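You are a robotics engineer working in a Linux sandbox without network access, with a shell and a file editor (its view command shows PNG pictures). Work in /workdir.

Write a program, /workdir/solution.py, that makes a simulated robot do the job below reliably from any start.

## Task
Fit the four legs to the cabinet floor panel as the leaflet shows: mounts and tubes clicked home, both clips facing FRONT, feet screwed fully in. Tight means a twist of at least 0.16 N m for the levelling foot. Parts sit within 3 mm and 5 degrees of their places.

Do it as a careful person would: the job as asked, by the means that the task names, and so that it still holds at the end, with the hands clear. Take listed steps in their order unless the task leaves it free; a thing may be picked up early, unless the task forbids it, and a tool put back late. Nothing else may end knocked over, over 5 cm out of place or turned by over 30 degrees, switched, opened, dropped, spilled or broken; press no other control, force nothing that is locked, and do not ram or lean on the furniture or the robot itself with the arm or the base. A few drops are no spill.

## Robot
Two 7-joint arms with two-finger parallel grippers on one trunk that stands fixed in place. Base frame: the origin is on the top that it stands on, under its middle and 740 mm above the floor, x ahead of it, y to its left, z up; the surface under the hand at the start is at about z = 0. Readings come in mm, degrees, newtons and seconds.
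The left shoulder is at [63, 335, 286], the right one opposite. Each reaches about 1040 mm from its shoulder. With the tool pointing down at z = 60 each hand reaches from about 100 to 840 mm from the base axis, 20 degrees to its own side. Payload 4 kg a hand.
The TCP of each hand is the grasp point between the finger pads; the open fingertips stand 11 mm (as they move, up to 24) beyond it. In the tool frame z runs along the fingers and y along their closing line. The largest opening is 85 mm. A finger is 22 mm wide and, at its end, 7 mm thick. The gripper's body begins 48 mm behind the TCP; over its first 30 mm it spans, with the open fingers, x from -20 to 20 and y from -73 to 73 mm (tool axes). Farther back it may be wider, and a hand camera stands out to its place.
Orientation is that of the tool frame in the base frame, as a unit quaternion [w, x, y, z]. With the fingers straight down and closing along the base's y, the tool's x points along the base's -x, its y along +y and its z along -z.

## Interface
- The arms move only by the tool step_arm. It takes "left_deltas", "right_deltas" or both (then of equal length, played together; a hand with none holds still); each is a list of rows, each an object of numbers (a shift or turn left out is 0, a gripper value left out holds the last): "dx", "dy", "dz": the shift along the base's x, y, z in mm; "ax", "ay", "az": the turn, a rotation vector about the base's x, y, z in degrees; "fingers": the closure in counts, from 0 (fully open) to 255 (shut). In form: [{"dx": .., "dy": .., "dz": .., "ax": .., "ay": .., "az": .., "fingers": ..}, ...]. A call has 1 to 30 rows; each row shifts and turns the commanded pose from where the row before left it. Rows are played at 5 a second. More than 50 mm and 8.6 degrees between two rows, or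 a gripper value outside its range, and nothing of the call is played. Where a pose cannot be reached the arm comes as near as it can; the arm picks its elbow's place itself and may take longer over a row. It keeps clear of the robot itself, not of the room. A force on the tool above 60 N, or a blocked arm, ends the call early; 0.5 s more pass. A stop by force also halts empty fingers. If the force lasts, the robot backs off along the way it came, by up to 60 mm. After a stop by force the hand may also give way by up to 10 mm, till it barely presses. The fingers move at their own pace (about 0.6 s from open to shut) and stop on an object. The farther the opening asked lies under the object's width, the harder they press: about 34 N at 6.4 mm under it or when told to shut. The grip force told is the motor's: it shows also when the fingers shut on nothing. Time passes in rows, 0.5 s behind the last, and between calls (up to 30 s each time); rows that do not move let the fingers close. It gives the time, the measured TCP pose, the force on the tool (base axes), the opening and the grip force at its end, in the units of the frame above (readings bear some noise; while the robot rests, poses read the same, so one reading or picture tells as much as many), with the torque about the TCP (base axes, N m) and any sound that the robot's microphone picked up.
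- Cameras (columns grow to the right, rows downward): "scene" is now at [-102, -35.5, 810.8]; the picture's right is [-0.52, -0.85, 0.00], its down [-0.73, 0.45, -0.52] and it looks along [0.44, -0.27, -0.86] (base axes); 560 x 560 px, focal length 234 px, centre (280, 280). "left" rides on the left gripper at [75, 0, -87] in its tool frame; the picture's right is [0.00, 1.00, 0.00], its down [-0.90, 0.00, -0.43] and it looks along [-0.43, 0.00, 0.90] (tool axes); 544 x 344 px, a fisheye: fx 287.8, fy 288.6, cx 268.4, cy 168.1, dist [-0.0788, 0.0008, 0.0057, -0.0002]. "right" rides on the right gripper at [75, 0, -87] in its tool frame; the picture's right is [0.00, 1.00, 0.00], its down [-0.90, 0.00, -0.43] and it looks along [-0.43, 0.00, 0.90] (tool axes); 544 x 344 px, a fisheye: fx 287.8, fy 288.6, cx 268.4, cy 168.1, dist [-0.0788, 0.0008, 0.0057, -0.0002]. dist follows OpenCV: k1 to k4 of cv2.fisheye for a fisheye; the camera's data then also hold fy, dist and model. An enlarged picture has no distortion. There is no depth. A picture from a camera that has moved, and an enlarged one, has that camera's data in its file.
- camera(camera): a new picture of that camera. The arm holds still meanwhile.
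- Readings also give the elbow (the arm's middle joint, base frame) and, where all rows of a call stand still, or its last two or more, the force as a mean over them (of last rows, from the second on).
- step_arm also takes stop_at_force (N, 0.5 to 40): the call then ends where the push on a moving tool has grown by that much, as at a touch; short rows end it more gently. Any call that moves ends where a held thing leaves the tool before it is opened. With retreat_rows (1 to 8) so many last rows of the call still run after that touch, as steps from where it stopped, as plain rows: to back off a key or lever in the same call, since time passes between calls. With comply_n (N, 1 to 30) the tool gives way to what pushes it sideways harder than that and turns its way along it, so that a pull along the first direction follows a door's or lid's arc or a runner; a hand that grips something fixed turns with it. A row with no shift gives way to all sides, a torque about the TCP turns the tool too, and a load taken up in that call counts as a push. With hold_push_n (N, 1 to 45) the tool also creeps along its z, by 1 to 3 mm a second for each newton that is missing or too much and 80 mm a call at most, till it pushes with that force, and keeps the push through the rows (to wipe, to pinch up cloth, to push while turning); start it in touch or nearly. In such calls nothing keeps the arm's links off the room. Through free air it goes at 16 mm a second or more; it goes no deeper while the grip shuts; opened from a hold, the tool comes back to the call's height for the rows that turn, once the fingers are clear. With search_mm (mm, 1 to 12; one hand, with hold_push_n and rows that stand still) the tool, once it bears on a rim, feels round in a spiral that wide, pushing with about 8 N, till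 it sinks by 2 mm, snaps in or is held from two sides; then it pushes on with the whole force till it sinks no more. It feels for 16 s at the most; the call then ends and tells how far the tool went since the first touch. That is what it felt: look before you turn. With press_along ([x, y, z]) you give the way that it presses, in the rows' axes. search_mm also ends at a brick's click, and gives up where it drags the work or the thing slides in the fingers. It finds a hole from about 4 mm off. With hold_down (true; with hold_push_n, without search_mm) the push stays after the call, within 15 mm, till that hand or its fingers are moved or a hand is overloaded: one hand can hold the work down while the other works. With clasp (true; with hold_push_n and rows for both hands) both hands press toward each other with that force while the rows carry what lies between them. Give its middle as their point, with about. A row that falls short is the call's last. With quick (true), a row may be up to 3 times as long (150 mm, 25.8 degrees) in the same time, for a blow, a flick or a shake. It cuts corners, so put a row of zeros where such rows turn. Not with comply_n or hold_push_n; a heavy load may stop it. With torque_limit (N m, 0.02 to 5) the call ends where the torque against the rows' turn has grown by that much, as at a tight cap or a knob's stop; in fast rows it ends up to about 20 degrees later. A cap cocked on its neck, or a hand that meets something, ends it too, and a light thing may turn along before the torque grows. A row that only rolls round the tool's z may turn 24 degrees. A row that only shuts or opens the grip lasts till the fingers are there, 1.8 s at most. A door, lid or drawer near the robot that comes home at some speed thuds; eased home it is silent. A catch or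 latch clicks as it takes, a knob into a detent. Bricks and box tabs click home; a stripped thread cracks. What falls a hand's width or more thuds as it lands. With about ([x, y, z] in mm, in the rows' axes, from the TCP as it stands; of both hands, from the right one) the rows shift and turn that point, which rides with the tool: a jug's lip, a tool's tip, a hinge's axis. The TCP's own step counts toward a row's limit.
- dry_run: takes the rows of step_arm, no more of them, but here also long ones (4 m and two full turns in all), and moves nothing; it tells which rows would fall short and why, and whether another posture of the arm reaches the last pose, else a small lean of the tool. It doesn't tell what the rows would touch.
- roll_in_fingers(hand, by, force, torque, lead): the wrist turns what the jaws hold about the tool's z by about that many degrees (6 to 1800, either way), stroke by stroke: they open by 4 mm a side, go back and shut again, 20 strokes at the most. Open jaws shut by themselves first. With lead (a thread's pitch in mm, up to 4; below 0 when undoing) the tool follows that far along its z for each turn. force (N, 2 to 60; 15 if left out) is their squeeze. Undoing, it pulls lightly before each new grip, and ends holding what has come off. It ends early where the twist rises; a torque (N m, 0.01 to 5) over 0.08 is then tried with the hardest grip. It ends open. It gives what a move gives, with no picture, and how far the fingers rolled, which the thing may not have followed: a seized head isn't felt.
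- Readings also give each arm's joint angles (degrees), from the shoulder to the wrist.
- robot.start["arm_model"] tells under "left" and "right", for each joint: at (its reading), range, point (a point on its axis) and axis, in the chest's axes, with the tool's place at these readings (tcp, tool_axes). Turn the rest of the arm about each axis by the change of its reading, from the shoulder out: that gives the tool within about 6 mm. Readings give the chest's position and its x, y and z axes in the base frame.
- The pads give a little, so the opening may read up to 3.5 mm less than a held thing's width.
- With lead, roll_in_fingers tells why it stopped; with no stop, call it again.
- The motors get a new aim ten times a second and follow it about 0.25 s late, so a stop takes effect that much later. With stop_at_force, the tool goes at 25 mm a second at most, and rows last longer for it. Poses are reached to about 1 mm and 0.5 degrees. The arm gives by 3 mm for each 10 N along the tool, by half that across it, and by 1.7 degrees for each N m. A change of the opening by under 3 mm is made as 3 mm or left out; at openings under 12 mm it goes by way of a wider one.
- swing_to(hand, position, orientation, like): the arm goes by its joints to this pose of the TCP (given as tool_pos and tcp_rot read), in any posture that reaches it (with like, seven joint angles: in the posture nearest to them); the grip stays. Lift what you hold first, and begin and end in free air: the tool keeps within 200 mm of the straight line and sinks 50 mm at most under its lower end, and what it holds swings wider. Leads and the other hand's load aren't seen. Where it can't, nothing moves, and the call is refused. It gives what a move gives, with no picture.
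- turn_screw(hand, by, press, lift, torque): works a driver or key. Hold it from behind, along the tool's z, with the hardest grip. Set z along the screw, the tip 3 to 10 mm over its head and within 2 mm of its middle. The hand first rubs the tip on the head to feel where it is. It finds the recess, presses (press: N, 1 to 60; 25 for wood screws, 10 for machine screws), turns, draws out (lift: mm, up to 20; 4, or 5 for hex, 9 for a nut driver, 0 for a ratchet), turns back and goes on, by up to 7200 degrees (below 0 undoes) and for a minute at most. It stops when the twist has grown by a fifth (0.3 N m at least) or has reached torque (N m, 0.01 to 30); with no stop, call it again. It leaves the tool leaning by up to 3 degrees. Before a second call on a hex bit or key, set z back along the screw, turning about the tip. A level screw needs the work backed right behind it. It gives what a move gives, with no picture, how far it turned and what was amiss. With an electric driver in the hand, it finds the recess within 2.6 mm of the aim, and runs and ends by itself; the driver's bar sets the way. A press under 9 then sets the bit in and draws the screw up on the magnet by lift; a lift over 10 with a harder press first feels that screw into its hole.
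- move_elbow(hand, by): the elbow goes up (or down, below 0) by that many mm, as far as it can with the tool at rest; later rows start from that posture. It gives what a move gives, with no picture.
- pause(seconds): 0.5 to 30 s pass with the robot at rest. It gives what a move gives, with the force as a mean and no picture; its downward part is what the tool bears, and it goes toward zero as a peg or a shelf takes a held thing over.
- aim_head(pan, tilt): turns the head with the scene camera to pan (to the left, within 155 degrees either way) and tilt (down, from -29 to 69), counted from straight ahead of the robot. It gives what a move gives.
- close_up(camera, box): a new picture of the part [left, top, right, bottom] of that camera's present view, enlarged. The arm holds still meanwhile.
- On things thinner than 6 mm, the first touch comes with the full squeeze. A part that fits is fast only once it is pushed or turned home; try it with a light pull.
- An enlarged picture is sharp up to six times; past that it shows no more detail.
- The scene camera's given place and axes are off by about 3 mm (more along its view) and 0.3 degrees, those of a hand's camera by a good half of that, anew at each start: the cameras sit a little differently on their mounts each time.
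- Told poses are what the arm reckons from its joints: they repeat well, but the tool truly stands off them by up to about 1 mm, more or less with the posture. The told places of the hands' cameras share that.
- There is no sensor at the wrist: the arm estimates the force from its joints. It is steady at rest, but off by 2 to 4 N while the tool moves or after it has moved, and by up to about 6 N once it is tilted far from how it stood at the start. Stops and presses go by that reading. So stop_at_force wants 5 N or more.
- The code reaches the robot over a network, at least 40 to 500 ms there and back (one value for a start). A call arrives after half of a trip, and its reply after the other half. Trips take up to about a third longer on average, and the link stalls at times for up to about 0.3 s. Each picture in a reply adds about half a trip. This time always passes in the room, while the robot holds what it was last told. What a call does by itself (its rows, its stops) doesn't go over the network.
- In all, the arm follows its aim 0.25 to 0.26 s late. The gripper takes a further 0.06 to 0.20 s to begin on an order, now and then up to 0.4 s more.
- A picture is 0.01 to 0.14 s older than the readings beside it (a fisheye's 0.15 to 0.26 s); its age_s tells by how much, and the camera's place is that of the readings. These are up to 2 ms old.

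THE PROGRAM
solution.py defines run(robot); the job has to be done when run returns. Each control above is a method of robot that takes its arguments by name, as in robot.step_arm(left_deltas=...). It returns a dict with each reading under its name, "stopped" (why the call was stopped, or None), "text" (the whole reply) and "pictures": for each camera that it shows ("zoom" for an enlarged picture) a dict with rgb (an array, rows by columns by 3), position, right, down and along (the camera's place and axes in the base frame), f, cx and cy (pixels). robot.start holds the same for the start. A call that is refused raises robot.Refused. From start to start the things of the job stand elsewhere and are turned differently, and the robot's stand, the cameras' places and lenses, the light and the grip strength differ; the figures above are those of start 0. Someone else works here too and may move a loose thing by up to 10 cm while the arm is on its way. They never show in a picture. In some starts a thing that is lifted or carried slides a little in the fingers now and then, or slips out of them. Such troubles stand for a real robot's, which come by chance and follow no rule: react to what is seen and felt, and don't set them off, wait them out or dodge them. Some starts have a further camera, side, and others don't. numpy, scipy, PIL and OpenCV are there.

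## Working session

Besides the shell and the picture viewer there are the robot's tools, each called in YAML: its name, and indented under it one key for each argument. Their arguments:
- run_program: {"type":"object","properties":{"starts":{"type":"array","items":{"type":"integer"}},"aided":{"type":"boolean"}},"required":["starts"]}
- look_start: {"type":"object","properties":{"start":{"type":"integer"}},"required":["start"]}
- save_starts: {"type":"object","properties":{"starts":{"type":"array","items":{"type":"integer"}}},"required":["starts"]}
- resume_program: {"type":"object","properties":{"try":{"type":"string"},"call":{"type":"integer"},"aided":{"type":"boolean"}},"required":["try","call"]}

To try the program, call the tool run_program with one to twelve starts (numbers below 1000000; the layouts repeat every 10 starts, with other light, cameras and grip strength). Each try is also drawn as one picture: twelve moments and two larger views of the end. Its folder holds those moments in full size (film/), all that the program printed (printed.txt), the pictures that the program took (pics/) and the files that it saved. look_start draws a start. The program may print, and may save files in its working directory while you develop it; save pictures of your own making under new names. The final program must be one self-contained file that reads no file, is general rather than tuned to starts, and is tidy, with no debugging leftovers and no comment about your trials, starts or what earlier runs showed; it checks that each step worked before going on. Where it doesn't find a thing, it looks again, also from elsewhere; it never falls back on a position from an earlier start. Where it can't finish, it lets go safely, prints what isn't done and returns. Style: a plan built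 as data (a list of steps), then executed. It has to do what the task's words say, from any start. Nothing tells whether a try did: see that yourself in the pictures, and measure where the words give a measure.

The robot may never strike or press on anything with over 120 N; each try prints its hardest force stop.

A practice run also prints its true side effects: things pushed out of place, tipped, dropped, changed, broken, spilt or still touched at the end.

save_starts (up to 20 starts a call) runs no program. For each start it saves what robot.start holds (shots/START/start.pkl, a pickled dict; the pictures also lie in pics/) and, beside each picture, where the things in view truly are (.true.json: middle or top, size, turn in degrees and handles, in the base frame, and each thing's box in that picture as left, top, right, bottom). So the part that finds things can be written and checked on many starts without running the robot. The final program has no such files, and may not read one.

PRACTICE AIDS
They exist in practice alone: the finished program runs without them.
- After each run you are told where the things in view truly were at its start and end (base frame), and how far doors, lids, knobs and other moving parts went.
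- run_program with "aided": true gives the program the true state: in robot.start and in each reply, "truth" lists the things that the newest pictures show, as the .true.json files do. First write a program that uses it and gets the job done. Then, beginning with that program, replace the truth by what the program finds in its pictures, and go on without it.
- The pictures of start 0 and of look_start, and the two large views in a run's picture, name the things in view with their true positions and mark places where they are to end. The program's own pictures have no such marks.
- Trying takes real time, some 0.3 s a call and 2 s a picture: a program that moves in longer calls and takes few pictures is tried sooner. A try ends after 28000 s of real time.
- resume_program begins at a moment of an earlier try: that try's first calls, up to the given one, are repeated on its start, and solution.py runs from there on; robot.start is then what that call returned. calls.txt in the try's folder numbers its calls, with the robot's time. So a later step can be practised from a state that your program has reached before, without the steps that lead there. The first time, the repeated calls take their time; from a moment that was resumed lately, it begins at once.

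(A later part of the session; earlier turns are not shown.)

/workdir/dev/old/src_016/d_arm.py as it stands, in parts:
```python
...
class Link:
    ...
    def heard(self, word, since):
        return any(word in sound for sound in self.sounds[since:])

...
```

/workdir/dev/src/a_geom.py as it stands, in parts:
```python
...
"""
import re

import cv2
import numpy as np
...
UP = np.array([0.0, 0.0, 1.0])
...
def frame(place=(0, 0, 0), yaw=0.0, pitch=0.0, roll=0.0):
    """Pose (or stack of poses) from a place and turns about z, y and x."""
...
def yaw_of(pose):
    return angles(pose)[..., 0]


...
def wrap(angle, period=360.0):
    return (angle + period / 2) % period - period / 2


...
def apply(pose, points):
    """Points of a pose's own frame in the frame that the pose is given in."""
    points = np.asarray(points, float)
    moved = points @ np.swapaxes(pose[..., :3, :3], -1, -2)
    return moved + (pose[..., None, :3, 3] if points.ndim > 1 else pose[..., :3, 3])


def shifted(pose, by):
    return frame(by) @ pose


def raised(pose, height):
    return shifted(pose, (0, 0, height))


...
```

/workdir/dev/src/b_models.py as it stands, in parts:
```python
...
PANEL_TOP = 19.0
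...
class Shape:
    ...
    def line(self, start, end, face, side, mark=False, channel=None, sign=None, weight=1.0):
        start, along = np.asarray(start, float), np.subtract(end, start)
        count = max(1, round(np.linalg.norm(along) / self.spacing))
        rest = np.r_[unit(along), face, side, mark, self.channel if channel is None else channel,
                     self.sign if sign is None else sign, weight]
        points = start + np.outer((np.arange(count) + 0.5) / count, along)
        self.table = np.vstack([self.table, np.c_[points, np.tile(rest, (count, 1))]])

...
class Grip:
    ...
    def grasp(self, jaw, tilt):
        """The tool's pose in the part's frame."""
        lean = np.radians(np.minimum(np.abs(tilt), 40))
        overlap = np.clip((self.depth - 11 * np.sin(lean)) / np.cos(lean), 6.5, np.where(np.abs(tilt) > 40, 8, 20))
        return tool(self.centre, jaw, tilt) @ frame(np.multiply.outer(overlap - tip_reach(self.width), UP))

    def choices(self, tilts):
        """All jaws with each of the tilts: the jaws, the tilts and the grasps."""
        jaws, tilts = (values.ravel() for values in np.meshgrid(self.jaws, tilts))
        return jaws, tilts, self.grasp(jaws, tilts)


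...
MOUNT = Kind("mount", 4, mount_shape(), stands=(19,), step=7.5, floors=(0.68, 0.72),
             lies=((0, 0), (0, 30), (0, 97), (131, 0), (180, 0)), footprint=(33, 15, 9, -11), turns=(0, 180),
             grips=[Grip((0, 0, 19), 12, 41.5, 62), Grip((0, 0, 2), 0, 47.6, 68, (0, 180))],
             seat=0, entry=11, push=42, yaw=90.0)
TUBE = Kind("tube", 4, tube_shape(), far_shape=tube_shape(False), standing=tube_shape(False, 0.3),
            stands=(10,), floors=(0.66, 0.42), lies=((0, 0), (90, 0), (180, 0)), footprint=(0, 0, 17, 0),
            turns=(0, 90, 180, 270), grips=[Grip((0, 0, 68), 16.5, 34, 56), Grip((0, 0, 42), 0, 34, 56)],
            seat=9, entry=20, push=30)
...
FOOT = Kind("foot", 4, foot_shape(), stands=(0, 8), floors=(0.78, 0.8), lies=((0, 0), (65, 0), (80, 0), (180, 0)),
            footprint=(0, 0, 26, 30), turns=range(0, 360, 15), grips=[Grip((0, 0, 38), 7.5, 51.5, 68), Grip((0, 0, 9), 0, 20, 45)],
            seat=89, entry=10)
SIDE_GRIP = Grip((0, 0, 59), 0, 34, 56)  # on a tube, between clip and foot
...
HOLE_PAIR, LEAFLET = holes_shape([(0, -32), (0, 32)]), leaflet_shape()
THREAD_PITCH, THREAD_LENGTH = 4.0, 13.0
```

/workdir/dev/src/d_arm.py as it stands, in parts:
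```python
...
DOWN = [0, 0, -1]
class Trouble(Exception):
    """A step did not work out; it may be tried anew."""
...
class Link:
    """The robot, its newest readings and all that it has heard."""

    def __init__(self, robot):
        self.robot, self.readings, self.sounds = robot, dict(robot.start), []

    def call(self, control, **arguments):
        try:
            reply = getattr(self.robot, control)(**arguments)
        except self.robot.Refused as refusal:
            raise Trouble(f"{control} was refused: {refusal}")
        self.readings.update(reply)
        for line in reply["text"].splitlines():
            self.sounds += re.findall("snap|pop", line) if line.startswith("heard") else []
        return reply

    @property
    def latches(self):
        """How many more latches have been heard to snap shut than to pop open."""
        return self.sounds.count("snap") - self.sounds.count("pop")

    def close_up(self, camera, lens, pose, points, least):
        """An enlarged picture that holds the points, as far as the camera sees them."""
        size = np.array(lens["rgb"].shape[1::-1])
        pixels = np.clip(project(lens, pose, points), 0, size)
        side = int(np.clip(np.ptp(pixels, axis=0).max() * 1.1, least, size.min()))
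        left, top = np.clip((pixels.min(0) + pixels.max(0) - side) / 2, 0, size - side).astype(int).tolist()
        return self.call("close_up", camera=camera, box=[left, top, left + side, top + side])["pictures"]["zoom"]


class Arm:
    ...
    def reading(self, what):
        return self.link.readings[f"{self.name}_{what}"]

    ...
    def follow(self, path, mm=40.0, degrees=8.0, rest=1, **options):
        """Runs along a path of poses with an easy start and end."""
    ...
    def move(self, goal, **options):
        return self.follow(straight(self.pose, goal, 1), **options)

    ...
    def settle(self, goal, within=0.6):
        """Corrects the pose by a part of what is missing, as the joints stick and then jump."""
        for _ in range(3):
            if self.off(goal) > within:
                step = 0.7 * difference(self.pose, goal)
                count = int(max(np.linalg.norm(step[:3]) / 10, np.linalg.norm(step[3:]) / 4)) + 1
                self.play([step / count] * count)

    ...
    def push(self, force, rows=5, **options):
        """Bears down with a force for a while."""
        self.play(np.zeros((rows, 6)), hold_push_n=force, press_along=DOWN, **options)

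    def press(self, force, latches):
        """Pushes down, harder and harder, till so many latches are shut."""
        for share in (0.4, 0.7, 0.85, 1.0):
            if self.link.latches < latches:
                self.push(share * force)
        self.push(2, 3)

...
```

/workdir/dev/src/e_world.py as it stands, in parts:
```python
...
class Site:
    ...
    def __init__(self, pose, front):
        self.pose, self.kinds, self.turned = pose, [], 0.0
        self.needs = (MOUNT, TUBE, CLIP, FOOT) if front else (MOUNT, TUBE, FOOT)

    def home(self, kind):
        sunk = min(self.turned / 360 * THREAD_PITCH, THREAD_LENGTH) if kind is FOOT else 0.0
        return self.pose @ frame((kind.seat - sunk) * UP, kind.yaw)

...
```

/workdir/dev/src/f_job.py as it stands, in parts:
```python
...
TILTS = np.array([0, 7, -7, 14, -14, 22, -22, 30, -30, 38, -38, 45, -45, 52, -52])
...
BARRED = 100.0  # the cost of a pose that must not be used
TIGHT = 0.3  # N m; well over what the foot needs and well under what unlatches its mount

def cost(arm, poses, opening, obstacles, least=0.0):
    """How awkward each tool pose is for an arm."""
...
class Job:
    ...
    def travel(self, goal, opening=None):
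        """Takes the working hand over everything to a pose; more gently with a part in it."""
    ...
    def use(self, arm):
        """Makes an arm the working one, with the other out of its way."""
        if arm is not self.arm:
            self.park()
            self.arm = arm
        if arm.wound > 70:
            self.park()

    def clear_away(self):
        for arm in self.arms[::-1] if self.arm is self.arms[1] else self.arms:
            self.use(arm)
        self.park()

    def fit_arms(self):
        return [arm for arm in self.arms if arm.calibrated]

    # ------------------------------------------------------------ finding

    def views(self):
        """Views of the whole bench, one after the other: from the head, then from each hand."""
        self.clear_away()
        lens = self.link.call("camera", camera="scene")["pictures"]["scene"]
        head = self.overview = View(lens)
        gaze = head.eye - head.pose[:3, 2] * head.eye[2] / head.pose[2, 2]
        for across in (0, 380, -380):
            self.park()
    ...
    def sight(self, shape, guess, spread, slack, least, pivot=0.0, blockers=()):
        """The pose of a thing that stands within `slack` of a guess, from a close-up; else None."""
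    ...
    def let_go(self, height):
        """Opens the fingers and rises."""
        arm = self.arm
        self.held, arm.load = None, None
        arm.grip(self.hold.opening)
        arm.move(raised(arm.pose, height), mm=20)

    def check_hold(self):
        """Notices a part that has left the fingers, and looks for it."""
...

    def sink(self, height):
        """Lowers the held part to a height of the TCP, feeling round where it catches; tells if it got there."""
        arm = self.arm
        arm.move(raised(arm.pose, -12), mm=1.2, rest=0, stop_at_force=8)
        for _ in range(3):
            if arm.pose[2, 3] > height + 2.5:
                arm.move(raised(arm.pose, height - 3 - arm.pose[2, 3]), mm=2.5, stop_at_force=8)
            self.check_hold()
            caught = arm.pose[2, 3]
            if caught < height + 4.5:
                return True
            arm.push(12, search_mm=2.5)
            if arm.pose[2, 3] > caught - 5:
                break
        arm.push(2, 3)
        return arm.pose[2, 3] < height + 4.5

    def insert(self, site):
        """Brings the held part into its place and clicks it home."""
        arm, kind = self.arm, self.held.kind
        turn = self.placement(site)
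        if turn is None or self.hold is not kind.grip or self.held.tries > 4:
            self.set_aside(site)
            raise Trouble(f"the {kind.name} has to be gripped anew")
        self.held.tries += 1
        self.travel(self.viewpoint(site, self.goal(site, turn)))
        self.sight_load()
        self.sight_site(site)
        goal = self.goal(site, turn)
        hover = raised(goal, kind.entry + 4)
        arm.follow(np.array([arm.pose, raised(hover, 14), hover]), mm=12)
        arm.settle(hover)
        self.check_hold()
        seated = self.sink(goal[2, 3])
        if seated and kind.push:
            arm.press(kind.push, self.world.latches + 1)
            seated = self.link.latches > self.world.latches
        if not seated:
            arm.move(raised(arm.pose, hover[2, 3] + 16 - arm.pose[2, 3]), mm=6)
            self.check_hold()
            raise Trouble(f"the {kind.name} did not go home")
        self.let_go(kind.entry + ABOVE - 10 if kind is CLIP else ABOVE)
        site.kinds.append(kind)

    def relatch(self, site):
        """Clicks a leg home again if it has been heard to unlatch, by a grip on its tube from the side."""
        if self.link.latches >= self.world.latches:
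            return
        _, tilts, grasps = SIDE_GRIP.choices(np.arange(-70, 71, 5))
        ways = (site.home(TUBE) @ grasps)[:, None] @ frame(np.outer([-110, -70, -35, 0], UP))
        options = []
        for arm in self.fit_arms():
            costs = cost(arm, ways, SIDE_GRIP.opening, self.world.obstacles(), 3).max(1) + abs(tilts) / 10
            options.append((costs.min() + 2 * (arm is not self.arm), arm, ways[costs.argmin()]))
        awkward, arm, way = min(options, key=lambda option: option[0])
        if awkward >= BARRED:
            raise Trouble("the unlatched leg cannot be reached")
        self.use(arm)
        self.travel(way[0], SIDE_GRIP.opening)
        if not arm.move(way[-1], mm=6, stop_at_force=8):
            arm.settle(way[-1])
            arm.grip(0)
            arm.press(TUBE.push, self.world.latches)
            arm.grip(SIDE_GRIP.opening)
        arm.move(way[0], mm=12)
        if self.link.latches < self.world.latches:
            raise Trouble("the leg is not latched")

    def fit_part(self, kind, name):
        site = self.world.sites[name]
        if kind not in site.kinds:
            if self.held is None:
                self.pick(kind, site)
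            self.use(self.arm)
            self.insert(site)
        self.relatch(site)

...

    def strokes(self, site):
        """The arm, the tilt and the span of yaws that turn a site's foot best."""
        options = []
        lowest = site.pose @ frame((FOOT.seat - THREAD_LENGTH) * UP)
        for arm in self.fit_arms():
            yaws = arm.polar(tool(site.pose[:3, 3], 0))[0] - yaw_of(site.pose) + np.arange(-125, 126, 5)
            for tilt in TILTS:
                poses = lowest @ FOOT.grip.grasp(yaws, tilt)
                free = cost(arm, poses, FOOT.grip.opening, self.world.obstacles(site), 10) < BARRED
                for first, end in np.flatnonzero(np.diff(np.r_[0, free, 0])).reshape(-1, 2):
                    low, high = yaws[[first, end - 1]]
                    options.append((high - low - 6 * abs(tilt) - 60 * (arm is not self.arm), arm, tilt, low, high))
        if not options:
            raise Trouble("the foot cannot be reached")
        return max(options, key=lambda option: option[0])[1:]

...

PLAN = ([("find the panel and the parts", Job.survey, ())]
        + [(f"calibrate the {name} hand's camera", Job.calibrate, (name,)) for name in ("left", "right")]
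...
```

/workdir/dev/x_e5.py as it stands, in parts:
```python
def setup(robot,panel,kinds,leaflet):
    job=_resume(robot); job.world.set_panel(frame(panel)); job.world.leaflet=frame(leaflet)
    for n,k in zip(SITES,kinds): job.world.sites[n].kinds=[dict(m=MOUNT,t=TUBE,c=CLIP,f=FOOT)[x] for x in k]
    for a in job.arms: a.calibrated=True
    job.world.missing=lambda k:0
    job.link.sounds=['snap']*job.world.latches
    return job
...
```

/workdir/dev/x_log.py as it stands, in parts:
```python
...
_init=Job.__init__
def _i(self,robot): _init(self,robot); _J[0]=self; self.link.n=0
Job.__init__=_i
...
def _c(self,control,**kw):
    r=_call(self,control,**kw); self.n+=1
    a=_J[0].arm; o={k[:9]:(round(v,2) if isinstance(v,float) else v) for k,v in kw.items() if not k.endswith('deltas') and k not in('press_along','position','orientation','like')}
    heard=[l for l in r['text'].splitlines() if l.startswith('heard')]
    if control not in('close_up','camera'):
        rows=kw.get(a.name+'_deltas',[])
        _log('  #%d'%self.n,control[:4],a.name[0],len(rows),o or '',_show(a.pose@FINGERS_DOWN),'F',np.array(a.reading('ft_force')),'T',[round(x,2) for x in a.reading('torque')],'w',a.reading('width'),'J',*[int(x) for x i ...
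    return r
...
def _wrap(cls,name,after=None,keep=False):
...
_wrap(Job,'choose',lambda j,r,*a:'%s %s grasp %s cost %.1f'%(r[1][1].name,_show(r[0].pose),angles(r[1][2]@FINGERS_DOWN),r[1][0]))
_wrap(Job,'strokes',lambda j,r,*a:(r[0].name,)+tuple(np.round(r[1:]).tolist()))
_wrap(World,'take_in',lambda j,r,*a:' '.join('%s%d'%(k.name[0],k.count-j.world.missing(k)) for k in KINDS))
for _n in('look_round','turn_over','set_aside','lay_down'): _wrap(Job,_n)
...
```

```bash
cd /workdir/dev && python3 - <<'E'
s=open('src/f_job.py').read()
a=s.index('    def sink(self, height):'); b=s.index('    def insert(self, site):')
s=s[:a]+'''    def sink(self, height):
        """Lowers the held part to a height of the TCP, feeling round if it catches; tells if it got there."""
        arm, entered = self.arm, height + self.held.kind.entry - 4
        arm.move(raised(arm.pose, -12), mm=1.2, stop_at_force=8)
        self.check_hold()
        if arm.pose[2, 3] > entered:
            arm.push(12, search_mm=2.5)
        if height + 4.5 < arm.pose[2, 3] < entered:
            arm.move(raised(arm.pose, height - 3 - arm.pose[2, 3]), mm=2.5, stop_at_force=15)
        self.check_hold()
        return arm.pose[2, 3] < height + 4.5

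'''+s[b:]
a=s.index('    def relatch(self, site):'); b=s.index('    def fit_part(self, kind, name):')
s=s[:a]+'''    def relatch(self, site):
        """Clicks a leg home again if it has been heard to unlatch."""
        if self.link.latches >= self.world.latches:
            return
        kind, grip = (TUBE, SIDE_GRIP) if TUBE in site.kinds else (MOUNT, MOUNT.grip)
        jaws, tilts, grasps = grip.choices(np.arange(-70, 71, 5))
        ways = (site.home(kind) @ grasps)[:, None] @ frame(np.outer([-110, -70, -35, 0], UP))
        obstacles = self.world.obstacles(None if kind is TUBE else site)
        arm, index = self.cheapest("the unlatched leg cannot be reached", lambda arm: (
            cost(arm, ways, grip.opening, obstacles, 2).max(1) + abs(tilts) / 10))
        self.travel(ways[index, 0], grip.opening)
        if not arm.move(ways[index, -1], mm=6, stop_at_force=8):
            arm.settle(ways[index, -1])
            arm.grip(0)
            if abs(arm.width - grip.width) < 3:
                arm.press(kind.push, self.world.latches)
                self.link.latches = self.world.latches  # what gives no click under the whole force is home
            arm.grip(grip.opening)
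        arm.move(ways[index, 0], mm=12)
        if self.link.latches < self.world.latches:
            raise Trouble("the leg is not latched")

'''+s[b:]
a=s.index('    def strokes(self, site):'); b=s.index('PLAN = (')
s=s[:a]+'''    def stroke_path(self, site, first, last, tilt):
        """The tool's poses on a site's foot from one yaw to another."""
        return site.home(FOOT) @ FOOT.grip.grasp(np.linspace(first, last, 2 + int(abs(last - first) / 4)), tilt)

    def turn_foot(self, site, jaw, span, tilt, pace, limit=None):
        """Turns the gripped foot on, bearing down; gives the yaw reached and whether the twist stopped it."""
        arm, options = self.arm, {"torque_limit": limit} if limit else {}
        stop = arm.follow(self.stroke_path(site, jaw, jaw - span, tilt), mm=10, degrees=pace,
                          hold_push_n=8, press_along=DOWN, **options)
        turned = float(wrap(jaw + yaw_of(site.pose) - yaw_of(arm.pose)))
        site.turned += turned
        return jaw - turned, bool(stop) and "torque" in stop

    def stroke(self, site, first, tilt, careful):
        """One stroke, there and back; tells whether it met the thread's end and whether the foot is tight."""
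        arm, twist = self.arm, 0.0
        arm.settle(self.stroke_path(site, first, first, tilt)[0])
        slack = arm.twist() if careful else 0.0
        arm.grip(0 if careful else FOOT.grip.width - 4)
        jaw, met = self.turn_foot(site, first, STROKE, tilt, *((1.5, 0.3) if careful else (8, 0.4)))
        for _ in range(8 if met and careful else 0):
            twist = arm.twist()
            if twist - slack > TIGHT + 0.05:
                break
            jaw = self.turn_foot(site, jaw, 0.7, tilt, 1.5)[0]
        arm.grip(FOOT.grip.width + 9)
        if met and careful and twist - arm.twist() > TIGHT:
            return True, True
        arm.follow(np.concatenate([[arm.pose], self.stroke_path(site, jaw, first, tilt)[1:]]))
        return met, False

    def screw(self, name):
        """Turns a foot in till it is tight. Short strokes with the jaws along the mount's plate keep that latched."""
        site = self.world.sites[name]
        self.relatch(site)
        if site.tight:
            return
        jaws, tilts, _ = FOOT.grip.choices(TILTS)
        poses = site.pose @ frame((FOOT.seat - THREAD_LENGTH) * UP) @ FOOT.grip.grasp(
            jaws[:, None] + STROKE * np.array([-0.6, 0, 0.6]), tilts[:, None])
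        arm, index = self.cheapest("the foot cannot be reached", lambda arm: (
            cost(arm, poses, FOOT.grip.opening, self.world.obstacles(site), 8).max(1)
            + abs(tilts) / 3 + 6 * abs(np.sin(np.radians(jaws)))))
        first, tilt, self.hold = jaws[index] + STROKE / 2, tilts[index], FOOT.grip
        self.travel(raised(site.home(FOOT) @ FOOT.grip.grasp(jaws[index], tilt), 40), FOOT.grip.opening)
        pose = self.sight(FOOT.shape, site.home(FOOT), [2, 2, 5, 1, 1, 0.01], 6, 0.45, FOOT.top)
        if pose is None:
            raise Trouble("the foot could not be made out")
        site.pose = shifted(site.pose, (apply(pose, FOOT.top * UP) - site.pose[:3, 3]) * [1, 1, 0])
        if site.turned:
            site.turned = (PANEL_TOP + FOOT.seat - pose[2, 3]) / THREAD_PITCH * 360
        arm.move(site.home(FOOT) @ FOOT.grip.grasp(first, tilt), mm=10)
        met = False
        while not site.tight and site.turned < THREAD_TURN + 540 and self.link.latches >= self.world.latches:
            met, site.tight = self.stroke(site, first, tilt, met or site.turned > THREAD_TURN - 140)
            site.tight &= site.turned > THREAD_TURN - 270
        self.let_go(40)
        self.relatch(site)
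        if not site.tight:
            raise Trouble("the foot is not tight yet")


'''+s[b:]
s=s.replace('''TIGHT = 0.3 ''','''STROKE = 50.0  # a foot is turned by so much at a time
TIGHT = 0.3 ''')
s=s.replace('''    # ------------------------------------------------------------ finding
''','''    def cheapest(self, failure, price):
        """Takes the arm with the least of the costs that `price` gives for it; gives it and that cost's index."""
        arms = self.fit_arms()
        costs = np.array([price(arm) + 2 * (arm is not self.arm) for arm in arms])
        if costs.min() >= BARRED:
            raise Trouble(failure)
        which, index = divmod(costs.argmin(), costs.shape[1])
        self.use(arms[which])
        return self.arm, index

    # ------------------------------------------------------------ finding
''')
open('src/f_job.py','w').write(s)

s=open('src/d_arm.py').read()
s=s.replace('''    """The robot, its newest readings and all that it has heard."""''','''    """The robot, its newest readings, and how many more latches it has heard snap shut than pop open."""''')
s=s.replace("self.robot, self.readings, self.sounds = robot, dict(robot.start), []","self.robot, self.readings, self.latches = robot, dict(robot.start), 0")
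a=s.index('            self.sounds += re'); b=s.index('    def close_up(')
s=s[:a]+'''            if line.startswith("heard"):
                self.latches += line.count("snap") - line.count("pop")
        return reply

'''+s[b:]
s=s.replace('''                self.push(share * force)
        self.push(2, 3)''','''                self.push(share * force)
        self.push(8, 3)''')
open('src/d_arm.py','w').write(s)
s=open('src/a_geom.py').read().replace("import re\n\n","")
open('src/a_geom.py','w').write(s)
s=open('src/b_models.py').read()
s=s.replace("THREAD_PITCH, THREAD_LENGTH = 4.0, 13.0\n","THREAD_PITCH, THREAD_LENGTH = 4.0, 13.0\nTHREAD_TURN = THREAD_LENGTH / THREAD_PITCH * 360\n")
open('src/b_models.py','w').write(s)
s=open('src/e_world.py').read()
s=s.replace("self.pose, self.kinds, self.turned = pose, [], 0.0","self.pose, self.kinds, self.turned, self.tight = pose, [], 0.0, False")
s=s.replace("sunk = min(self.turned / 360 * THREAD_PITCH, THREAD_LENGTH) if","sunk = np.clip(self.turned / THREAD_TURN, 0, 1) * THREAD_LENGTH if")
open('src/e_world.py','w').write(s)
s=open('x_log.py').read()
s=s.replace("self.link.n=0","self.link.n=0; self.link.sounds=[]")
s=s.replace("    if control not in('close_up','camera'):","    self.sounds+=[h[7:] for h in heard]\n    if control not in('close_up','camera'):")
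s=s.replace("'w',a.reading('width'),","'w',a.reading('width'),int(a.reading('finger_force')),")
s=s.replace("_wrap(Job,'strokes',lambda j,r,*a:(r[0].name,)+tuple(np.round(r[1:]).tolist()))\n","_wrap(Job,'stroke',lambda j,r,s,*a:'%s turned %.0f %s'%(r,s.turned,a))\n")
open('x_log.py','w').write(s)
s=open('x_e5.py').read().replace("job.link.sounds=['snap']*job.world.latches","job.link.latches=job.world.latches")
open('x_e5.py','w').write(s)
E
./build.sh x_log.py; sed -n 236,312p /workdir/runs/031_start20/log.txt | sed 's/ T \[[^]]*\]//; s/ J [-0-9 ]*/ /' | ./sq.sh 170
```

```text
1716 /workdir/solution.py
 446.5 sight [245.7 -234.7 28.9 0.4 -0. 0. ] d [-0.6 -0.1 0.9 0. -0. -0. ] s 0.88 n 250
 449.3 #244 r 7 [250.7 -235. 153.5 1.8 13.4 0.4] F [0.6 0.4 2.3] w 42.3 clip(241,-235,136)-88/1 ount(246,-235,28)-90/0 tube(246,-235,73)1/0
 450.1 #245 r 1 [249.9 -234.3 153.3 1.8 13.4 0.4] F [0.7 -0.1 2. ] w 42.3 clip(240,-235,136)-88/1 ount(246,-235,28)-90/0 tube(246,-235,73)1/0
 452.9 #246 r 11 {stop_at_f: 8} [249.8 -234.4 140.9 1.8 13.4 0.4] F [-1.4 -1. 1.9] w 42.3 clip(240,-235,124)-88/1 ount(246,-235,28)-90/0 tube(246,-235,73)1/0
 455.6 #247 r 27 {stop_at_f: 8} [249.6 -234.8 122.3 1.8 13.4 0.4] F [0.5 -1. 0.8] w 42.3 stopped in row 10 (right hand): the force on the tool changed by as mu clip(239,-
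 466.0 #248 r 5 {hold_push: 12, search_mm: 2.5} [251. -233.6 78.5 0.8 13.4 -0. ] F [1.8 -0.6 2.3] w 42.3 stopped in row 5 (right hand): it sank and bears again, or is hel
 467.0 #249 r 1 [251. -233.6 78.4 0.8 13.4 -0. ] F [1.5 0.8 1.1] w 54.5 clip(241,-234,62)-89/0 ount(246,-234,28)-90/0 tube(246,-234,73)1/0
 469.5 #250 r 9 [250.4 -233.5 198.6 0.8 13.3 -0. ] F [1.6 -0.4 1.5] w 54.5 clip(241,-234,62)-89/0 ount(246,-234,28)-90/0 tube(246,-234,73)1/0
 469.5 ===== slide the front right clip on call 250
 469.5 choose right [540. -50.5 -0. -41.6 -0. 0. ] grasp [0. 22. 0.] cost 112.6 
 469.5 TURN_OVER 
 474.7 #251 r 20 [534.6 -41.5 87.4 123.2 37.6 -0.2] F [-0.4 1.2 1.4] w 54.5 clip(540,-42,14)-130/0
 474.7 sight [543.7 -44.9 -0.5 -40.5 -0. -0. ] d [3.6 5.5 -0.5 -0. -0. 1.1] s 0.85 n 187
 476.1 #253 r 2 [538.2 -36.7 77.5 124.9 37.7 0.3] F [0.4 -1.9 2.1] w 54.5 clip(540,-42,14)-130/0
 479.1 #254 r 12 {stop_at_f: 12} [538.3 -37.7 26.6 124.5 37.1 -0. ] F [1.9 -0.7 1. ] w 54.5 clip(540,-42,14)-130/0
 479.9 #255 r 1 [538.9 -36.5 26.9 124.4 37.6 -0.2] F [-0.1 -0.2 1.2] w 54.5 clip(541,-42,14)-131/0
 480.7 #256 r 1 [537.4 -36.8 27.8 124.4 37.5 -0.2] F [-0.3 0.6 1.9] w 54.5 clip(541,-42,14)-131/0
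 482.2 #257 r 1 [537.7 -36.7 28. 124.3 37.4 -0.3] F [-0.1 1. 5.5] w 47.3 clip(543,-41,14)-132/0
 483.3 #258 r 1 [537.9 -37.2 27.1 124.4 37.4 -0.4] F [0.8 1. 1.7] w 54.8 clip(543,-41,14)-132/0
 485.1 #259 r 6 [537.4 -37. 87.6 124.7 37.5 0.1] F [0.9 0.8 1.4] w 54.8 clip(543,-41,14)-132/0
 486.3 #260 r 1 [537.4 -37. 87.5 124.7 37.5 0.1] F [0.9 0.7 1.5] w 84.7 clip(543,-41,14)-132/0
 492.0 #261 r 25 [543.5 -43.2 177.5 -44.8 -15.2 -0.1] F [1.5 0.6 2.1] w 84.7 clip(543,-41,14)-132/0
 497.4 #263 r 23 [522.7 -10.1 173. 119.6 -0. 0. ] F [0. 1.1 1.6] w 84.7 clip(543,-41,14)-132/0
 497.4 locate clip [543.7 -44.9 15.5] -> [546.4 -44. 15.8] lean 0 s 0.89 8s clip(543,-41,14)-132/0
 497.4 turn_over TROUBLE the fingers missed the clip 
 497.4 ===== slide the front right clip on call 264
 497.4 choose right [546.5 -44.1 -0.2 -42.2 -0.3 -0.2] grasp [0. 22. 0.] cost 112.6 
 497.4 TURN_OVER 
 506.3 #265 r 1 [522.7 -10. 173. 119.6 -0. 0. ] F [-0.1 0.9 1.7] w 54.8 clip(543,-41,14)-132/0
 508.3 #266 r 7 [541. -35.8 87.9 123.1 37.9 0.2] F [0.4 1.2 1.2] w 54.8 clip(543,-41,14)-132/0
 508.3 sight [546.5 -44.1 -0.3 -42.3 -0.3 -0.2] d [-0. -0.1 -0.2 0. 0. -0.1] s 0.86 n 187
 509.7 #268 r 2 [541.1 -35.8 76.4 122.7 37.9 0.2] F [1.7 -0.6 1.5] w 54.8 clip(543,-41,14)-132/0
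 512.5 #269 r 11 {stop_at_f: 12} [541.2 -35.8 28.2 122.8 37.9 0.2] F [1.3 -0.8 0.7] w 54.8 clip(543,-41,14)-132/0
 514.2 #270 r 1 [541.1 -35.6 28.6 122.5 37.9 -0.3] F [1.3 0.5 2.2] w 42.9 clip(543,-38,15)-147/3
 516.2 #271 r 7 [541.2 -36.2 67.9 122.6 37.9 -0.1] F [1. -0.2 0.7] w 42.9 clip(543,-38,54)-147/3
 516.2 LAY_DOWN 
 523.0 #272 r 30 [325.3 -418.2 163. 74.8 37.3 -0.2] F [0.6 -1.5 1.6] w 42.9 clip(325,-421,149)165/3
 524.6 #273 r 5 [325.5 -418.3 88. 74.8 37.2 -0.2] F [1.1 -1.2 1.6] w 42.9 clip(325,-421,75)165/3
 526.7 #274 r 6 {stop_at_f: 8} [326.1 -417.2 56. 74.4 37.9 -0.5] F [0.1 -0.9 1.4] w 42.9 clip(326,-420,43)165/3
 529.3 #275 r 10 {stop_at_f: 6} [325.1 -418.5 47.1 74.6 37.6 -0.7] F [2.1 -1. 0.7] w 42.9 stopped in row 10 (right hand): the force on the tool changed by as mu clip(325,
 530.3 #276 r 1 [325.1 -418.5 47. 74.6 37.6 -0.7] F [2. -1. 0.6] w 54.5 clip(325,-421,33)165/0
 532.1 #277 r 6 [325.3 -418.5 107. 74.5 37.5 -0.8] F [0.2 1.1 -0.9] w 54.5 clip(325,-421,33)165/0
 533.3 #278 r 1 [325.4 -418.4 107. 74.6 37.6 -0.7] F [0. 1. -0.8] w 85.3 clip(325,-421,33)165/0
 536.0 #279 r 10 [321.1 -429.2 196.9 60.1 -15.2 -0.2] F [-0.3 2. 0.6] w 85.3 clip(325,-421,33)165/0
 541.4 #281 r 23 [313.7 -466. 192.6 -105.3 -0.1 0.1] F [-0.6 -2.5 -1.2] w 85.3 
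 541.4 locate clip [323. -427.4 34.8] -> [323.8 -425.9 34.3] lean 1 s 0.83 6s clip(325,-421,33)165/0
 541.4 ===== slide the front right clip on call 282
 541.4 choose right [324.1 -425.8 18.3 -105.1 0.6 0.6] grasp [15. 22. 0.] cost 7.1 
 548.8 #283 r 1 [313.6 -466. 192.5 -105.3 -0.1 0.1] F [-0.6 -2.8 -1. ] w 54.5 
 550.6 #284 r 6 [323.6 -432.3 108.5 -89.5 22.7 1.1] F [-1.1 -0.5 2.6] w 54.5 clip(325,-421,33)165/0
 550.6 sight [323.7 -427.2 19.4 -105.1 0.6 0.6] d [-0.4 -1.4 1. 0. 0. 0. ] s 0.89 n 225
 552.0 #286 r 2 [323. -433.2 98.8 -89.9 22.6 0.3] F [-0.3 -0.2 2.7] w 54.5 clip(325,-421,33)165/0
 554.9 #287 r 11 {stop_at_f: 12} [323.2 -432.6 49.4 -89.8 22.3 1.1] F [-0.6 0.1 2.9] w 54.5 clip(325,-421,33)165/0
 555.7 #288 r 1 [323.5 -433.6 49.3 -89.9 22.3 0.8] F [-0.9 -0.8 2.2] w 54.5 clip(325,-421,33)165/0
 556.9 #289 r 1 [323.4 -433.4 49.1 -90. 22.3 0.7] F [-1.5 -0.8 2.4] w 40.9 clip(325,-421,33)165/0
 558.8 #290 r 7 [323.3 -433.6 89. -89.8 22.3 1. ] F [0.3 0.7 0.9] w 0.0 stopped in row 7 (right hand): the held thing left the tool; the comma clip(325,-426,33)161/0
 560.4 #291 r 5 [323.4 -433.7 119.3 -89.7 22.4 1. ] F [0.3 0.6 -0.8] w 0.0 clip(325,-426,33)161/0
 560.4 LOOK_ROUND clip 
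 561.9 #292 r 1 [323.4 -433.6 119.1 -89.7 22.4 1. ] F [0.3 0.5 -1. ] w 85.3 clip(325,-426,33)161/0
 564.2 #293 r 8 [323.8 -449.4 260.6 -90.2 -15.3 0. ] F [-1.5 -1. 1.8] w 85.3 clip(325,-426,33)161/0
 564.2 finds clip 3s [212. -394. 6.]/166 [442. -394. 6.]/166 [216. -394. 16.]/0 [438. -394. 16.]/0
 571.5 #295 r 16 [287.9 -371.9 146.4 15.2 15.4 -0. ] F [-1. -0.2 3.2] w 85.3 
 574.3 #297 r 10 [268.6 -450.7 147.5 -45.2 14.9 0.3] F [-1.8 0.9 0.6] w 85.3 ount(246,-424,28)-90/0 tube(246,-424,73)-89/0
 574.3 locate clip [212. -394. 5.8] -> [226.9 -419.3 13. ] lean 87 s 0.67 7s ount(246,-424,28)-90/0 tube(246,-424,73)-89/0
 583.7 #299 r 9 [442.8 -391.9 168. -89.8 -15. 0.1] F [-1.1 -1. 1.8] w 85.3 
 589.5 #301 r 25 [441.3 -354. 162.8 89.8 -0.1 -0.1] F [-0.4 0.2 0.4] w 85.3 
 589.5 locate clip [442. -394. 5.8] -> [461.7 -373. -3.7] lean 95 s 0.45 7s ount(406,-424,28)-90/0 tube(406,-424,73)-90/0
 597.3 #303 r 6 [344.3 -352.9 247.9 75.2 0.1 -0.1] F [1.7 1.2 0.8] w 85.3 
 597.3 finds clip 4s [320. -438. 16.]/0
 603.3 #305 r 5 [317.7 -440.6 177.2 59.7 -15. 0. ] F [0.5 1.7 0. ] w 85.3 clip(325,-426,33)161/0
 608.7 #307 r 23 [311.1 -476. 173. -105. -0.2 -0.1] F [0.8 -1.4 1.5] w 85.3 
 608.7 locate clip [320. -438. 15.8] -> [323.5 -431.2 34.4] lean 1 s 0.84 6s clip(325,-426,33)161/0
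 608.7 ===== slide the front right clip on call 308
 608.7 choose right [323.6 -431. 18.4 -109.2 0.7 0.3] grasp [15. 22. 0.] cost 7.2 
 616.2 #309 r 1 [311.1 -476.2 173. -105. -0.2 0. ] F [0.7 -1.6 1.5] w 54.5 
 618.0 #310 r 6 [323. -437.5 108.9 -94. 22.6 0.6] F [-0.3 0.3 0.3] w 54.5 clip(325,-426,33)161/0
 618.0 sight [323.5 -432.1 19.3 -109.2 0.7 0.3] d [-0.1 -1. 0.9 0. 0. 0.1] s 0.89 n 225
```

```bash
cd /workdir/dev && cat src/c_vision.py
```

```text
# ---------------------------------------------------------------- seeing

CELL = 48.0


class View:
    """A picture with its camera's pose; `blockers` are (shape, pose) pairs that may hide things."""

    def __init__(self, picture, pose=None, blockers=()):
        self.picture, self.blockers = picture, list(blockers)
        self.pose = camera_pose(picture) if pose is None else pose
        red, green, blue = cv2.split(cv2.GaussianBlur(picture["rgb"].astype(np.float32), (0, 0), 0.6))
        self.channels = [np.log((red + 2 * green + blue) / 4 + 10),
                         np.log(np.maximum(red - 0.55 * blue, 0) + 10), np.log(blue + 15)]
        self.size = np.array(red.shape[::-1])

    @property
    def eye(self):
        return self.pose[:3, 3]

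    def project(self, points):
        return project(self.picture, self.pose, points)

    def scale(self, point):
        """Pixels a mm at a point."""
        return self.picture["f"] / np.linalg.norm(point - self.eye)

    def shows(self, points, border=2):
        pixels = self.project(points)
        shown = np.all((pixels > border) & (pixels < self.size - 1 - border), -1)
        for shape, pose in self.blockers:
            back = inverse(pose)
            shown &= ~shape.hides(apply(back, self.eye), apply(back, points))
        return shown

    def edges(self, shape, pose):
        """The shape's edge rows that the picture shows, their pixels and their outward normals."""
        rows = shape.edges(apply(inverse(pose), self.eye))
        rows = rows[self.shows(apply(pose, rows[:, :3]))]
        pixels, ahead, outside = (self.project(apply(pose, rows[:, :3] + 0.1 * step))
                                  for step in (0, rows[:, 3:6], rows[:, 6:9]))
        normals = unit(ahead - pixels) @ [[0, 1], [-1, 0]]
        return rows, pixels, normals * np.sign(np.sum(normals * (outside - pixels), 1))[:, None]

    def steps(self, rows, pixels, normals, reach, scale, count=3):
        """The strongest steps in brightness across each edge: their offsets and strengths."""
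        blur = max(0.8, 0.12 * scale)
        pitch = blur / 2
        offsets = np.arange(-int(reach / pitch) - 6, int(reach / pitch) + 7) * pitch
        profiles = np.zeros((len(rows), len(offsets)), np.float32)
        for along in np.linspace(-0.6, 0.6, 5) * scale:
            at = (pixels + along * normals @ [[0, 1], [-1, 0]])[:, None] + offsets[:, None] * normals[:, None]
            for channel in np.unique(rows[:, 9]).astype(int):
                own = rows[:, 9] == channel
                profiles[own] += cv2.remap(self.channels[channel], at[own].astype(np.float32), None,
                                           cv2.INTER_LINEAR, borderMode=cv2.BORDER_REPLICATE) / 5
        taps = np.arange(-5, 6) * np.exp(-np.arange(-5, 6) ** 2 / 8)
        rise = cv2.filter2D(profiles, -1, (taps / taps[6:].sum())[None].astype(np.float32))[:, 5:-5]
        rise = np.where(rows[:, 10:11] == 0, abs(rise), rise * rows[:, 10:11])
        before, middle, after = rise[:, :-2], rise[:, 1:-1], rise[:, 2:]
        peaks = np.where((middle > before) & (middle >= after), middle, 0)
        places = offsets[6:-6] + pitch * (after - before) / np.maximum(4 * middle - 2 * before - 2 * after, 1e-6)
        best = np.argsort(-peaks, 1)[:, :count]
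        peaks = np.take_along_axis(peaks, best, 1)
        strength = np.clip((peaks - 0.03) / 0.09, 0, 1) * np.sqrt(np.clip(peaks / (peaks[:, :1] + 1e-6), 0, 1))
        return np.where(peaks > 0, np.take_along_axis(places, best, 1), 0), strength


def camera_pose(picture):
    pose = frame(picture["position"])
    axes = np.c_[picture["right"], picture["down"], picture["along"]]
    pose[:3, :3] = Rotation.from_matrix(axes).as_matrix()
    return pose


def project(lens, pose, points):
    """Pixels (column, row) of points for a camera at a pose."""
    x, y, z = np.moveaxis((points - pose[:3, 3]) @ pose[:3, :3], -1, 0)
    if lens.get("model") == "fisheye":
        off = np.maximum(np.hypot(x, y), 1e-9)
        angle = np.minimum(np.arctan2(off, z), 1.5)
        gain = angle * (1 + sum(k * angle ** (2 * n + 2) for n, k in enumerate(lens["dist"]))) / off
    else:
        gain = 1 / np.maximum(z, 1e-3)
    return np.stack([lens["cx"] - 0.5 + lens["f"] * x * gain,
                     lens["cy"] - 0.5 + lens.get("fy", lens["f"]) * y * gain], -1)


def match(rates, offsets, strength, weights, spread, sofar, reach, fine):
    """Robust linear fit of edge offsets (mm): the step, and how well each edge then agrees."""
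    step, prior = np.zeros(len(spread)), np.diag(1 / np.square(spread))
    for width in np.geomspace(max(reach / 2, fine), fine, 8):
        miss = offsets - (rates @ step)[:, None]
        belief = strength * np.exp(-0.5 * (miss / width) ** 2)
        belief *= (weights / (belief.sum(1) + 0.15) / (3 * width) ** 2)[:, None]
        step = np.linalg.solve(rates.T * belief.sum(1) @ rates + prior,
                               rates.T @ np.sum(belief * offsets, 1) - prior @ sofar)
    miss = offsets - (rates @ step)[:, None]
    return step, np.max(strength * np.exp(-0.5 * (miss / (2 * fine)) ** 4), 1)


def fit(views, shape, guess, spread, reach=2.5, axes=None):
    """Lays a shape's edges on those of the pictures.

    `spread` tells how far the pose may be off along and about `axes` (the base's if None).
    Returns the pose, the share of its edges found, and their number.
    """
    axes = frame(guess[:3, 3]) if axes is None else axes
    local, total = inverse(axes) @ guess, np.zeros(6)
    pose, score, weights = guess, 0.0, ()
    scales = [view.scale(apply(guess, shape.table[:, :3].mean(0))) for view in views]
    fine = max(0.25, 0.5 / min(scales))
    for share in (1.0, 0.6, 0.4):
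        span, found = max(reach * share, 4 * fine), []
        for view, scale in zip(views, scales):
            rows, pixels, normals = view.edges(shape, pose)
            if len(rows) < 10:
                return pose, 0.0, len(rows)
            offsets, strength = view.steps(rows, pixels, normals, span * scale, scale)
            moved = [view.project(apply(axes @ nudge(total + 0.1 * e) @ local, rows[:, :3])) for e in np.eye(6)]
            rates = np.sum((np.array(moved) - pixels) * normals, -1).T / (0.1 * scale)
            found.append((rates, offsets / scale, strength, rows[:, 11]))
        rates, offsets, strength, weights = map(np.concatenate, zip(*found))
        step, agree = match(rates, offsets, strength, weights, spread, total, span, fine)
        total = total + step
        pose, score = axes @ nudge(total) @ local, np.average(agree, weights=weights)
    return pose, score, len(weights)


def refit(views, shape, guesses, spread, axes):
    """The best fit from the guesses and from starts to all sides of the best, while that helps."""
    best = max((fit(views, shape, guess, spread, axes=axes) for guess in guesses), key=lambda item: item[1])
    steps = [way * size for size in np.diag(spread) if size.max() > 1 for way in (-1.2, 1.2)]
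    for _ in range(4):
        starts = [best[0]] + [axes @ nudge(step) @ inverse(axes) @ best[0] for step in steps]
        other = max((fit(views, shape, start, spread, axes=axes) for start in starts), key=lambda item: item[1])
        gain, best = other[1] - best[1], max(best, other, key=lambda item: item[1])
        if gain < 0.02:
            break
    return fit(views, shape, best[0], spread, 1.2, axes)


class Slopes:
    """Directions of a picture's edges, coarse enough to search on a grid of `step` mm."""

    def __init__(self, view, scale, step=2.0):
        self.view, self.zoom = view, min(1.0, 3.0 / (step * scale))
        self.fields = []
        for channel in view.channels:
            small = cv2.resize(channel, None, fx=self.zoom, fy=self.zoom, interpolation=cv2.INTER_AREA)
            slope = np.dstack([cv2.Sobel(small, -1, 1, 0), cv2.Sobel(small, -1, 0, 1)]) / 4
            slope /= np.sqrt(np.sum(slope ** 2, 2, keepdims=True) + 0.1 ** 2)
            self.fields.append(cv2.GaussianBlur(slope, (0, 0), 0.3 * step * scale * self.zoom))

    def best(self, shape, pose, shifts):
        """The shift of the pose that lays the shape's edges best on the picture's: score and pose."""
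        rows, pixels, normals = self.view.edges(shape, pose)
        if len(rows) < shape.least:
            return 0.0, pose
        thin = slice(None, None, max(1, len(rows) // 70))
        rows, pixels, normals = rows[thin], pixels[thin], normals[thin]
        points = apply(pose, rows[:, :3])
        rates = np.stack([self.view.project(points + e) - pixels for e in np.eye(3)], 1)
        at = (((pixels[:, None] + shifts @ rates) + 0.5) * self.zoom - 0.5).astype(np.float32)
        total = np.zeros(len(shifts))
        for channel in np.unique(rows[:, 9]).astype(int):
            own = rows[:, 9] == channel
            slope = cv2.remap(self.fields[channel], at[own], None, cv2.INTER_LINEAR)
            along = slope[..., 0] * normals[own, :1] + slope[..., 1] * normals[own, 1:]
            sign = rows[own, 10:11]
            total += rows[own, 11] @ np.where(sign == 0, abs(along), np.maximum(along * sign, -0.1))
        return total.max() / rows[:, 11].sum(), shifted(pose, shifts[total.argmax()])


def grid(half, step):
    """Level shifts up to `half` either way."""
    line = np.arange(-int(half / step), int(half / step) + 1) * step
    return np.stack(np.meshgrid(line, line, 0.0), -1).reshape(-1, 3)


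def search(view, shape, poses, shifts, keep=3):
    """The likeliest of the poses, each after its best shift."""
    slopes = Slopes(view, view.scale(poses[0][:3, 3]))
    found = sorted((slopes.best(shape, pose, shifts) for pose in poses), key=lambda item: -item[0])
    return [pose for _, pose in found[:keep]]


def locate(views, kind, place):
    """The pose and the score of a part that lies in any way with its middle near a place."""
    shape, found = kind.shape, []
    ray = np.outer(np.arange(-40, 41, 2), unit(place - views[0].eye))
    for rest, yaws in kind.tumbles():
        rest = shifted(rest, -apply(rest, shape.middle))
        starts = search(views[0], shape, frame(place, yaws) @ rest, grid(24, 2.0))
        starts = [search(views[1], shape, [start], ray)[0] for start in starts]
        found.append(refit(views, shape, starts, [3, 3, 3, 8, 8, 8], frame(place)))
    return max(found, key=lambda item: item[1])[:2]


def colour_maps(view):
    """Where a picture is dark or grey plastic, and where it is white and narrow."""
    red, _, blue = cv2.split(np.log(cv2.GaussianBlur(view.picture["rgb"].astype(np.float32), (0, 0), 0.8) + 10))
    warmth, grey = red - blue, view.channels[GREY]
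    wooden = warmth > np.percentile(warmth[grey > np.percentile(grey, 30)], 55)
    wood_warmth, wood_grey = np.median(warmth[wooden]), np.median(grey[wooden])
    pale = warmth < wood_warmth - 0.22
    plastic = (pale & (grey < wood_grey + 0.15)) | (grey < wood_grey - 0.7)
    width = int(12 * view.scale(view.eye * [1, 1, 0])) | 1
    ridge = cv2.morphologyEx(view.channels[BLUE], cv2.MORPH_TOPHAT, np.ones((width, width), np.uint8))
    return plastic, pale & (ridge > 0.25)


def share_on(view, mask, places, pattern):
    """For each place, the share of the pattern's points round it that lie on the mask."""
    at = view.project(places[:, None] + pattern).astype(np.float32)
    return np.concatenate([cv2.remap(mask.astype(np.float32), chunk, None, cv2.INTER_NEAREST).mean(1)
                           for chunk in np.array_split(at, len(at) // 30000 + 1)])


def scan(view, shape, rests, cells, floor=0.25):
    """Looks for a part in any of its resting poses in the cells: (score, pose) pairs, best first."""
    plastic, white = colour_maps(view)
    shifts, found = grid(CELL / 2, 2.0), []
    slopes = Slopes(view, view.scale(view.eye * [1, 1, 0]))
    for cell in cells[view.shows(cells + 20 * UP, -20) & (view.picture["f"] / np.linalg.norm(cells - view.eye, axis=1) > 0.45)]:
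        for rest, yaws in rests:
            rest = shifted(rest, -apply(rest, shape.middle) * [1, 1, 0])
            places = apply(rest, shape.middle) + cell + shifts
            if shape.channel == BLUE:
                likely = share_on(view, white, places, np.c_[arc(19), np.zeros(61)]) > 0.25
            else:
                likely = share_on(view, plastic, places, grid(10, 5)) > 0.75
            if likely.any():
                found.append(max((slopes.best(shape, frame(cell, yaw) @ rest, shifts[likely]) for yaw in yaws),
                                 key=lambda item: item[0]))
    return sorted((item for item in found if item[0] > floor), key=lambda item: -item[0])


def sample(view, points):
    """Brightness at points."""
    at = view.project(points).astype(np.float32)
    return cv2.remap(view.channels[GREY], at.reshape(-1, at.shape[-2], 2), None, cv2.INTER_LINEAR)


def dark_spots(view, centre, half=650, step=1.5):
    """Places at the height of the panel's top where a picture shows a spot of a hole's size."""
    line = np.arange(-half, half, step)
    plane = np.stack(np.meshgrid(centre[0] + line, centre[1] + line, PANEL_TOP), -1)[:, :, 0]
    grey = cv2.GaussianBlur(sample(view, plane), (0, 0), 1.8 / step)
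    ring = np.zeros((15, 15), np.uint8)
    cv2.circle(ring, (7, 7), round(9 / step), 1)
    depth = cv2.erode(grey, ring) - grey
    peaks = (depth == cv2.dilate(depth, np.ones((7, 7), np.uint8))) & (depth > 0.15)
    return plane[peaks][view.shows(plane[peaks])]


def find_panel(view):
    """The panel's pose from its holes and its lettering, or None."""
    spots = dark_spots(view, view.eye + view.pose[:3, 2] * view.eye[2])
    gaps = spots[:, None] - spots
    best, most = None, 5
    for a, b in np.argwhere(abs(np.linalg.norm(gaps, axis=2) - 64) < 3):
        yaw = np.degrees(np.arctan2(gaps[a, b, 0], -gaps[a, b, 1]))
        for x, y in SITES.values():
            holes = apply(frame((spots[a] + spots[b]) / 2, yaw), np.c_[HOLES - (x, y), np.zeros(8)])
            misses = np.linalg.norm(holes[:, None] - spots, axis=2)
            near = misses.min(1) < 10
            if near.sum() > most:
                seen, model = spots[misses.argmin(1)[near]], HOLES[near] @ [1, 1j]
                turn = np.vdot(model - model.mean(), seen[:, :2] @ [1, 1j])
                pose = frame(seen.mean(0), np.angle(turn, deg=True)) @ frame(np.r_[-HOLES[near].mean(0), 0])
                if abs(apply(pose, np.c_[HOLES[near], np.zeros(len(seen))]) - seen).max() < 3.5:
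                    best, most = pose, near.sum()
    if best is None:
        return None
    ways = [best, best @ frame(yaw=180)]
    if not all(view.shows(apply(way, LETTERING)).mean() > 0.8 for way in ways):
        return None
    print_marks = [np.median(abs(sample(view, apply(way, LETTERING)) - sample(view, apply(way, LETTERING + (0, 4, 0)))))
                   for way in ways]
    return ways[int(np.argmax(print_marks))] if max(print_marks) > 2 * min(print_marks) else None


def find_leaflet(view, panel):
    """The pose of the leaflet that stands by the panel, and how well it shows."""
    shape, shifts = LEAFLET, grid(100, 8.0)
    slopes = Slopes(view, view.scale(panel[:3, 3]), 8.0)
    poses = [frame(panel[:3, 3] * [1, 1, 0] + (x, y, 0), yaw)
             for x in (0, 200, 400) for y in (-200, 0, 200) for yaw in range(-45, 46, 3)]
    _, pose = max((slopes.best(shape, pose, shifts) for pose in poses), key=lambda item: item[0])
    return fit([view], shape, pose, [10, 10, 0.01, 0.01, 0.01, 3], 16.0)[:2]


def calibrate(views, shape, guess):
    """How the camera truly sits against its supposed pose, from views of one level thing."""
    sightings = []
    for view in views:
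        pose, score, _ = fit([view], shape, guess, [4, 4, 2, 0.3, 0.3, 2], 6.0)
        if score > 0.6:
            sightings.append((view, view.project(apply(pose, shape.table[::5, :3]))))
    if len(sightings) < len(views) - 1:
        return None

    def misses(values):
        points = apply(guess @ frame(values[6:9], values[9]), shape.table[::5, :3])
        seen = [(project(view.picture, view.pose @ nudge(values[:6]), points) - pixels).ravel()
                / (view.scale(guess[:3, 3]) * 0.15 * np.sqrt(len(points))) for view, pixels in sightings]
        return np.concatenate(seen + [values / [3, 3, 3, 0.25, 0.25, 0.25, 9, 9, 0.3, 9]])

    values = least_squares(misses, np.zeros(10)).x
    return nudge(values[:6])
```

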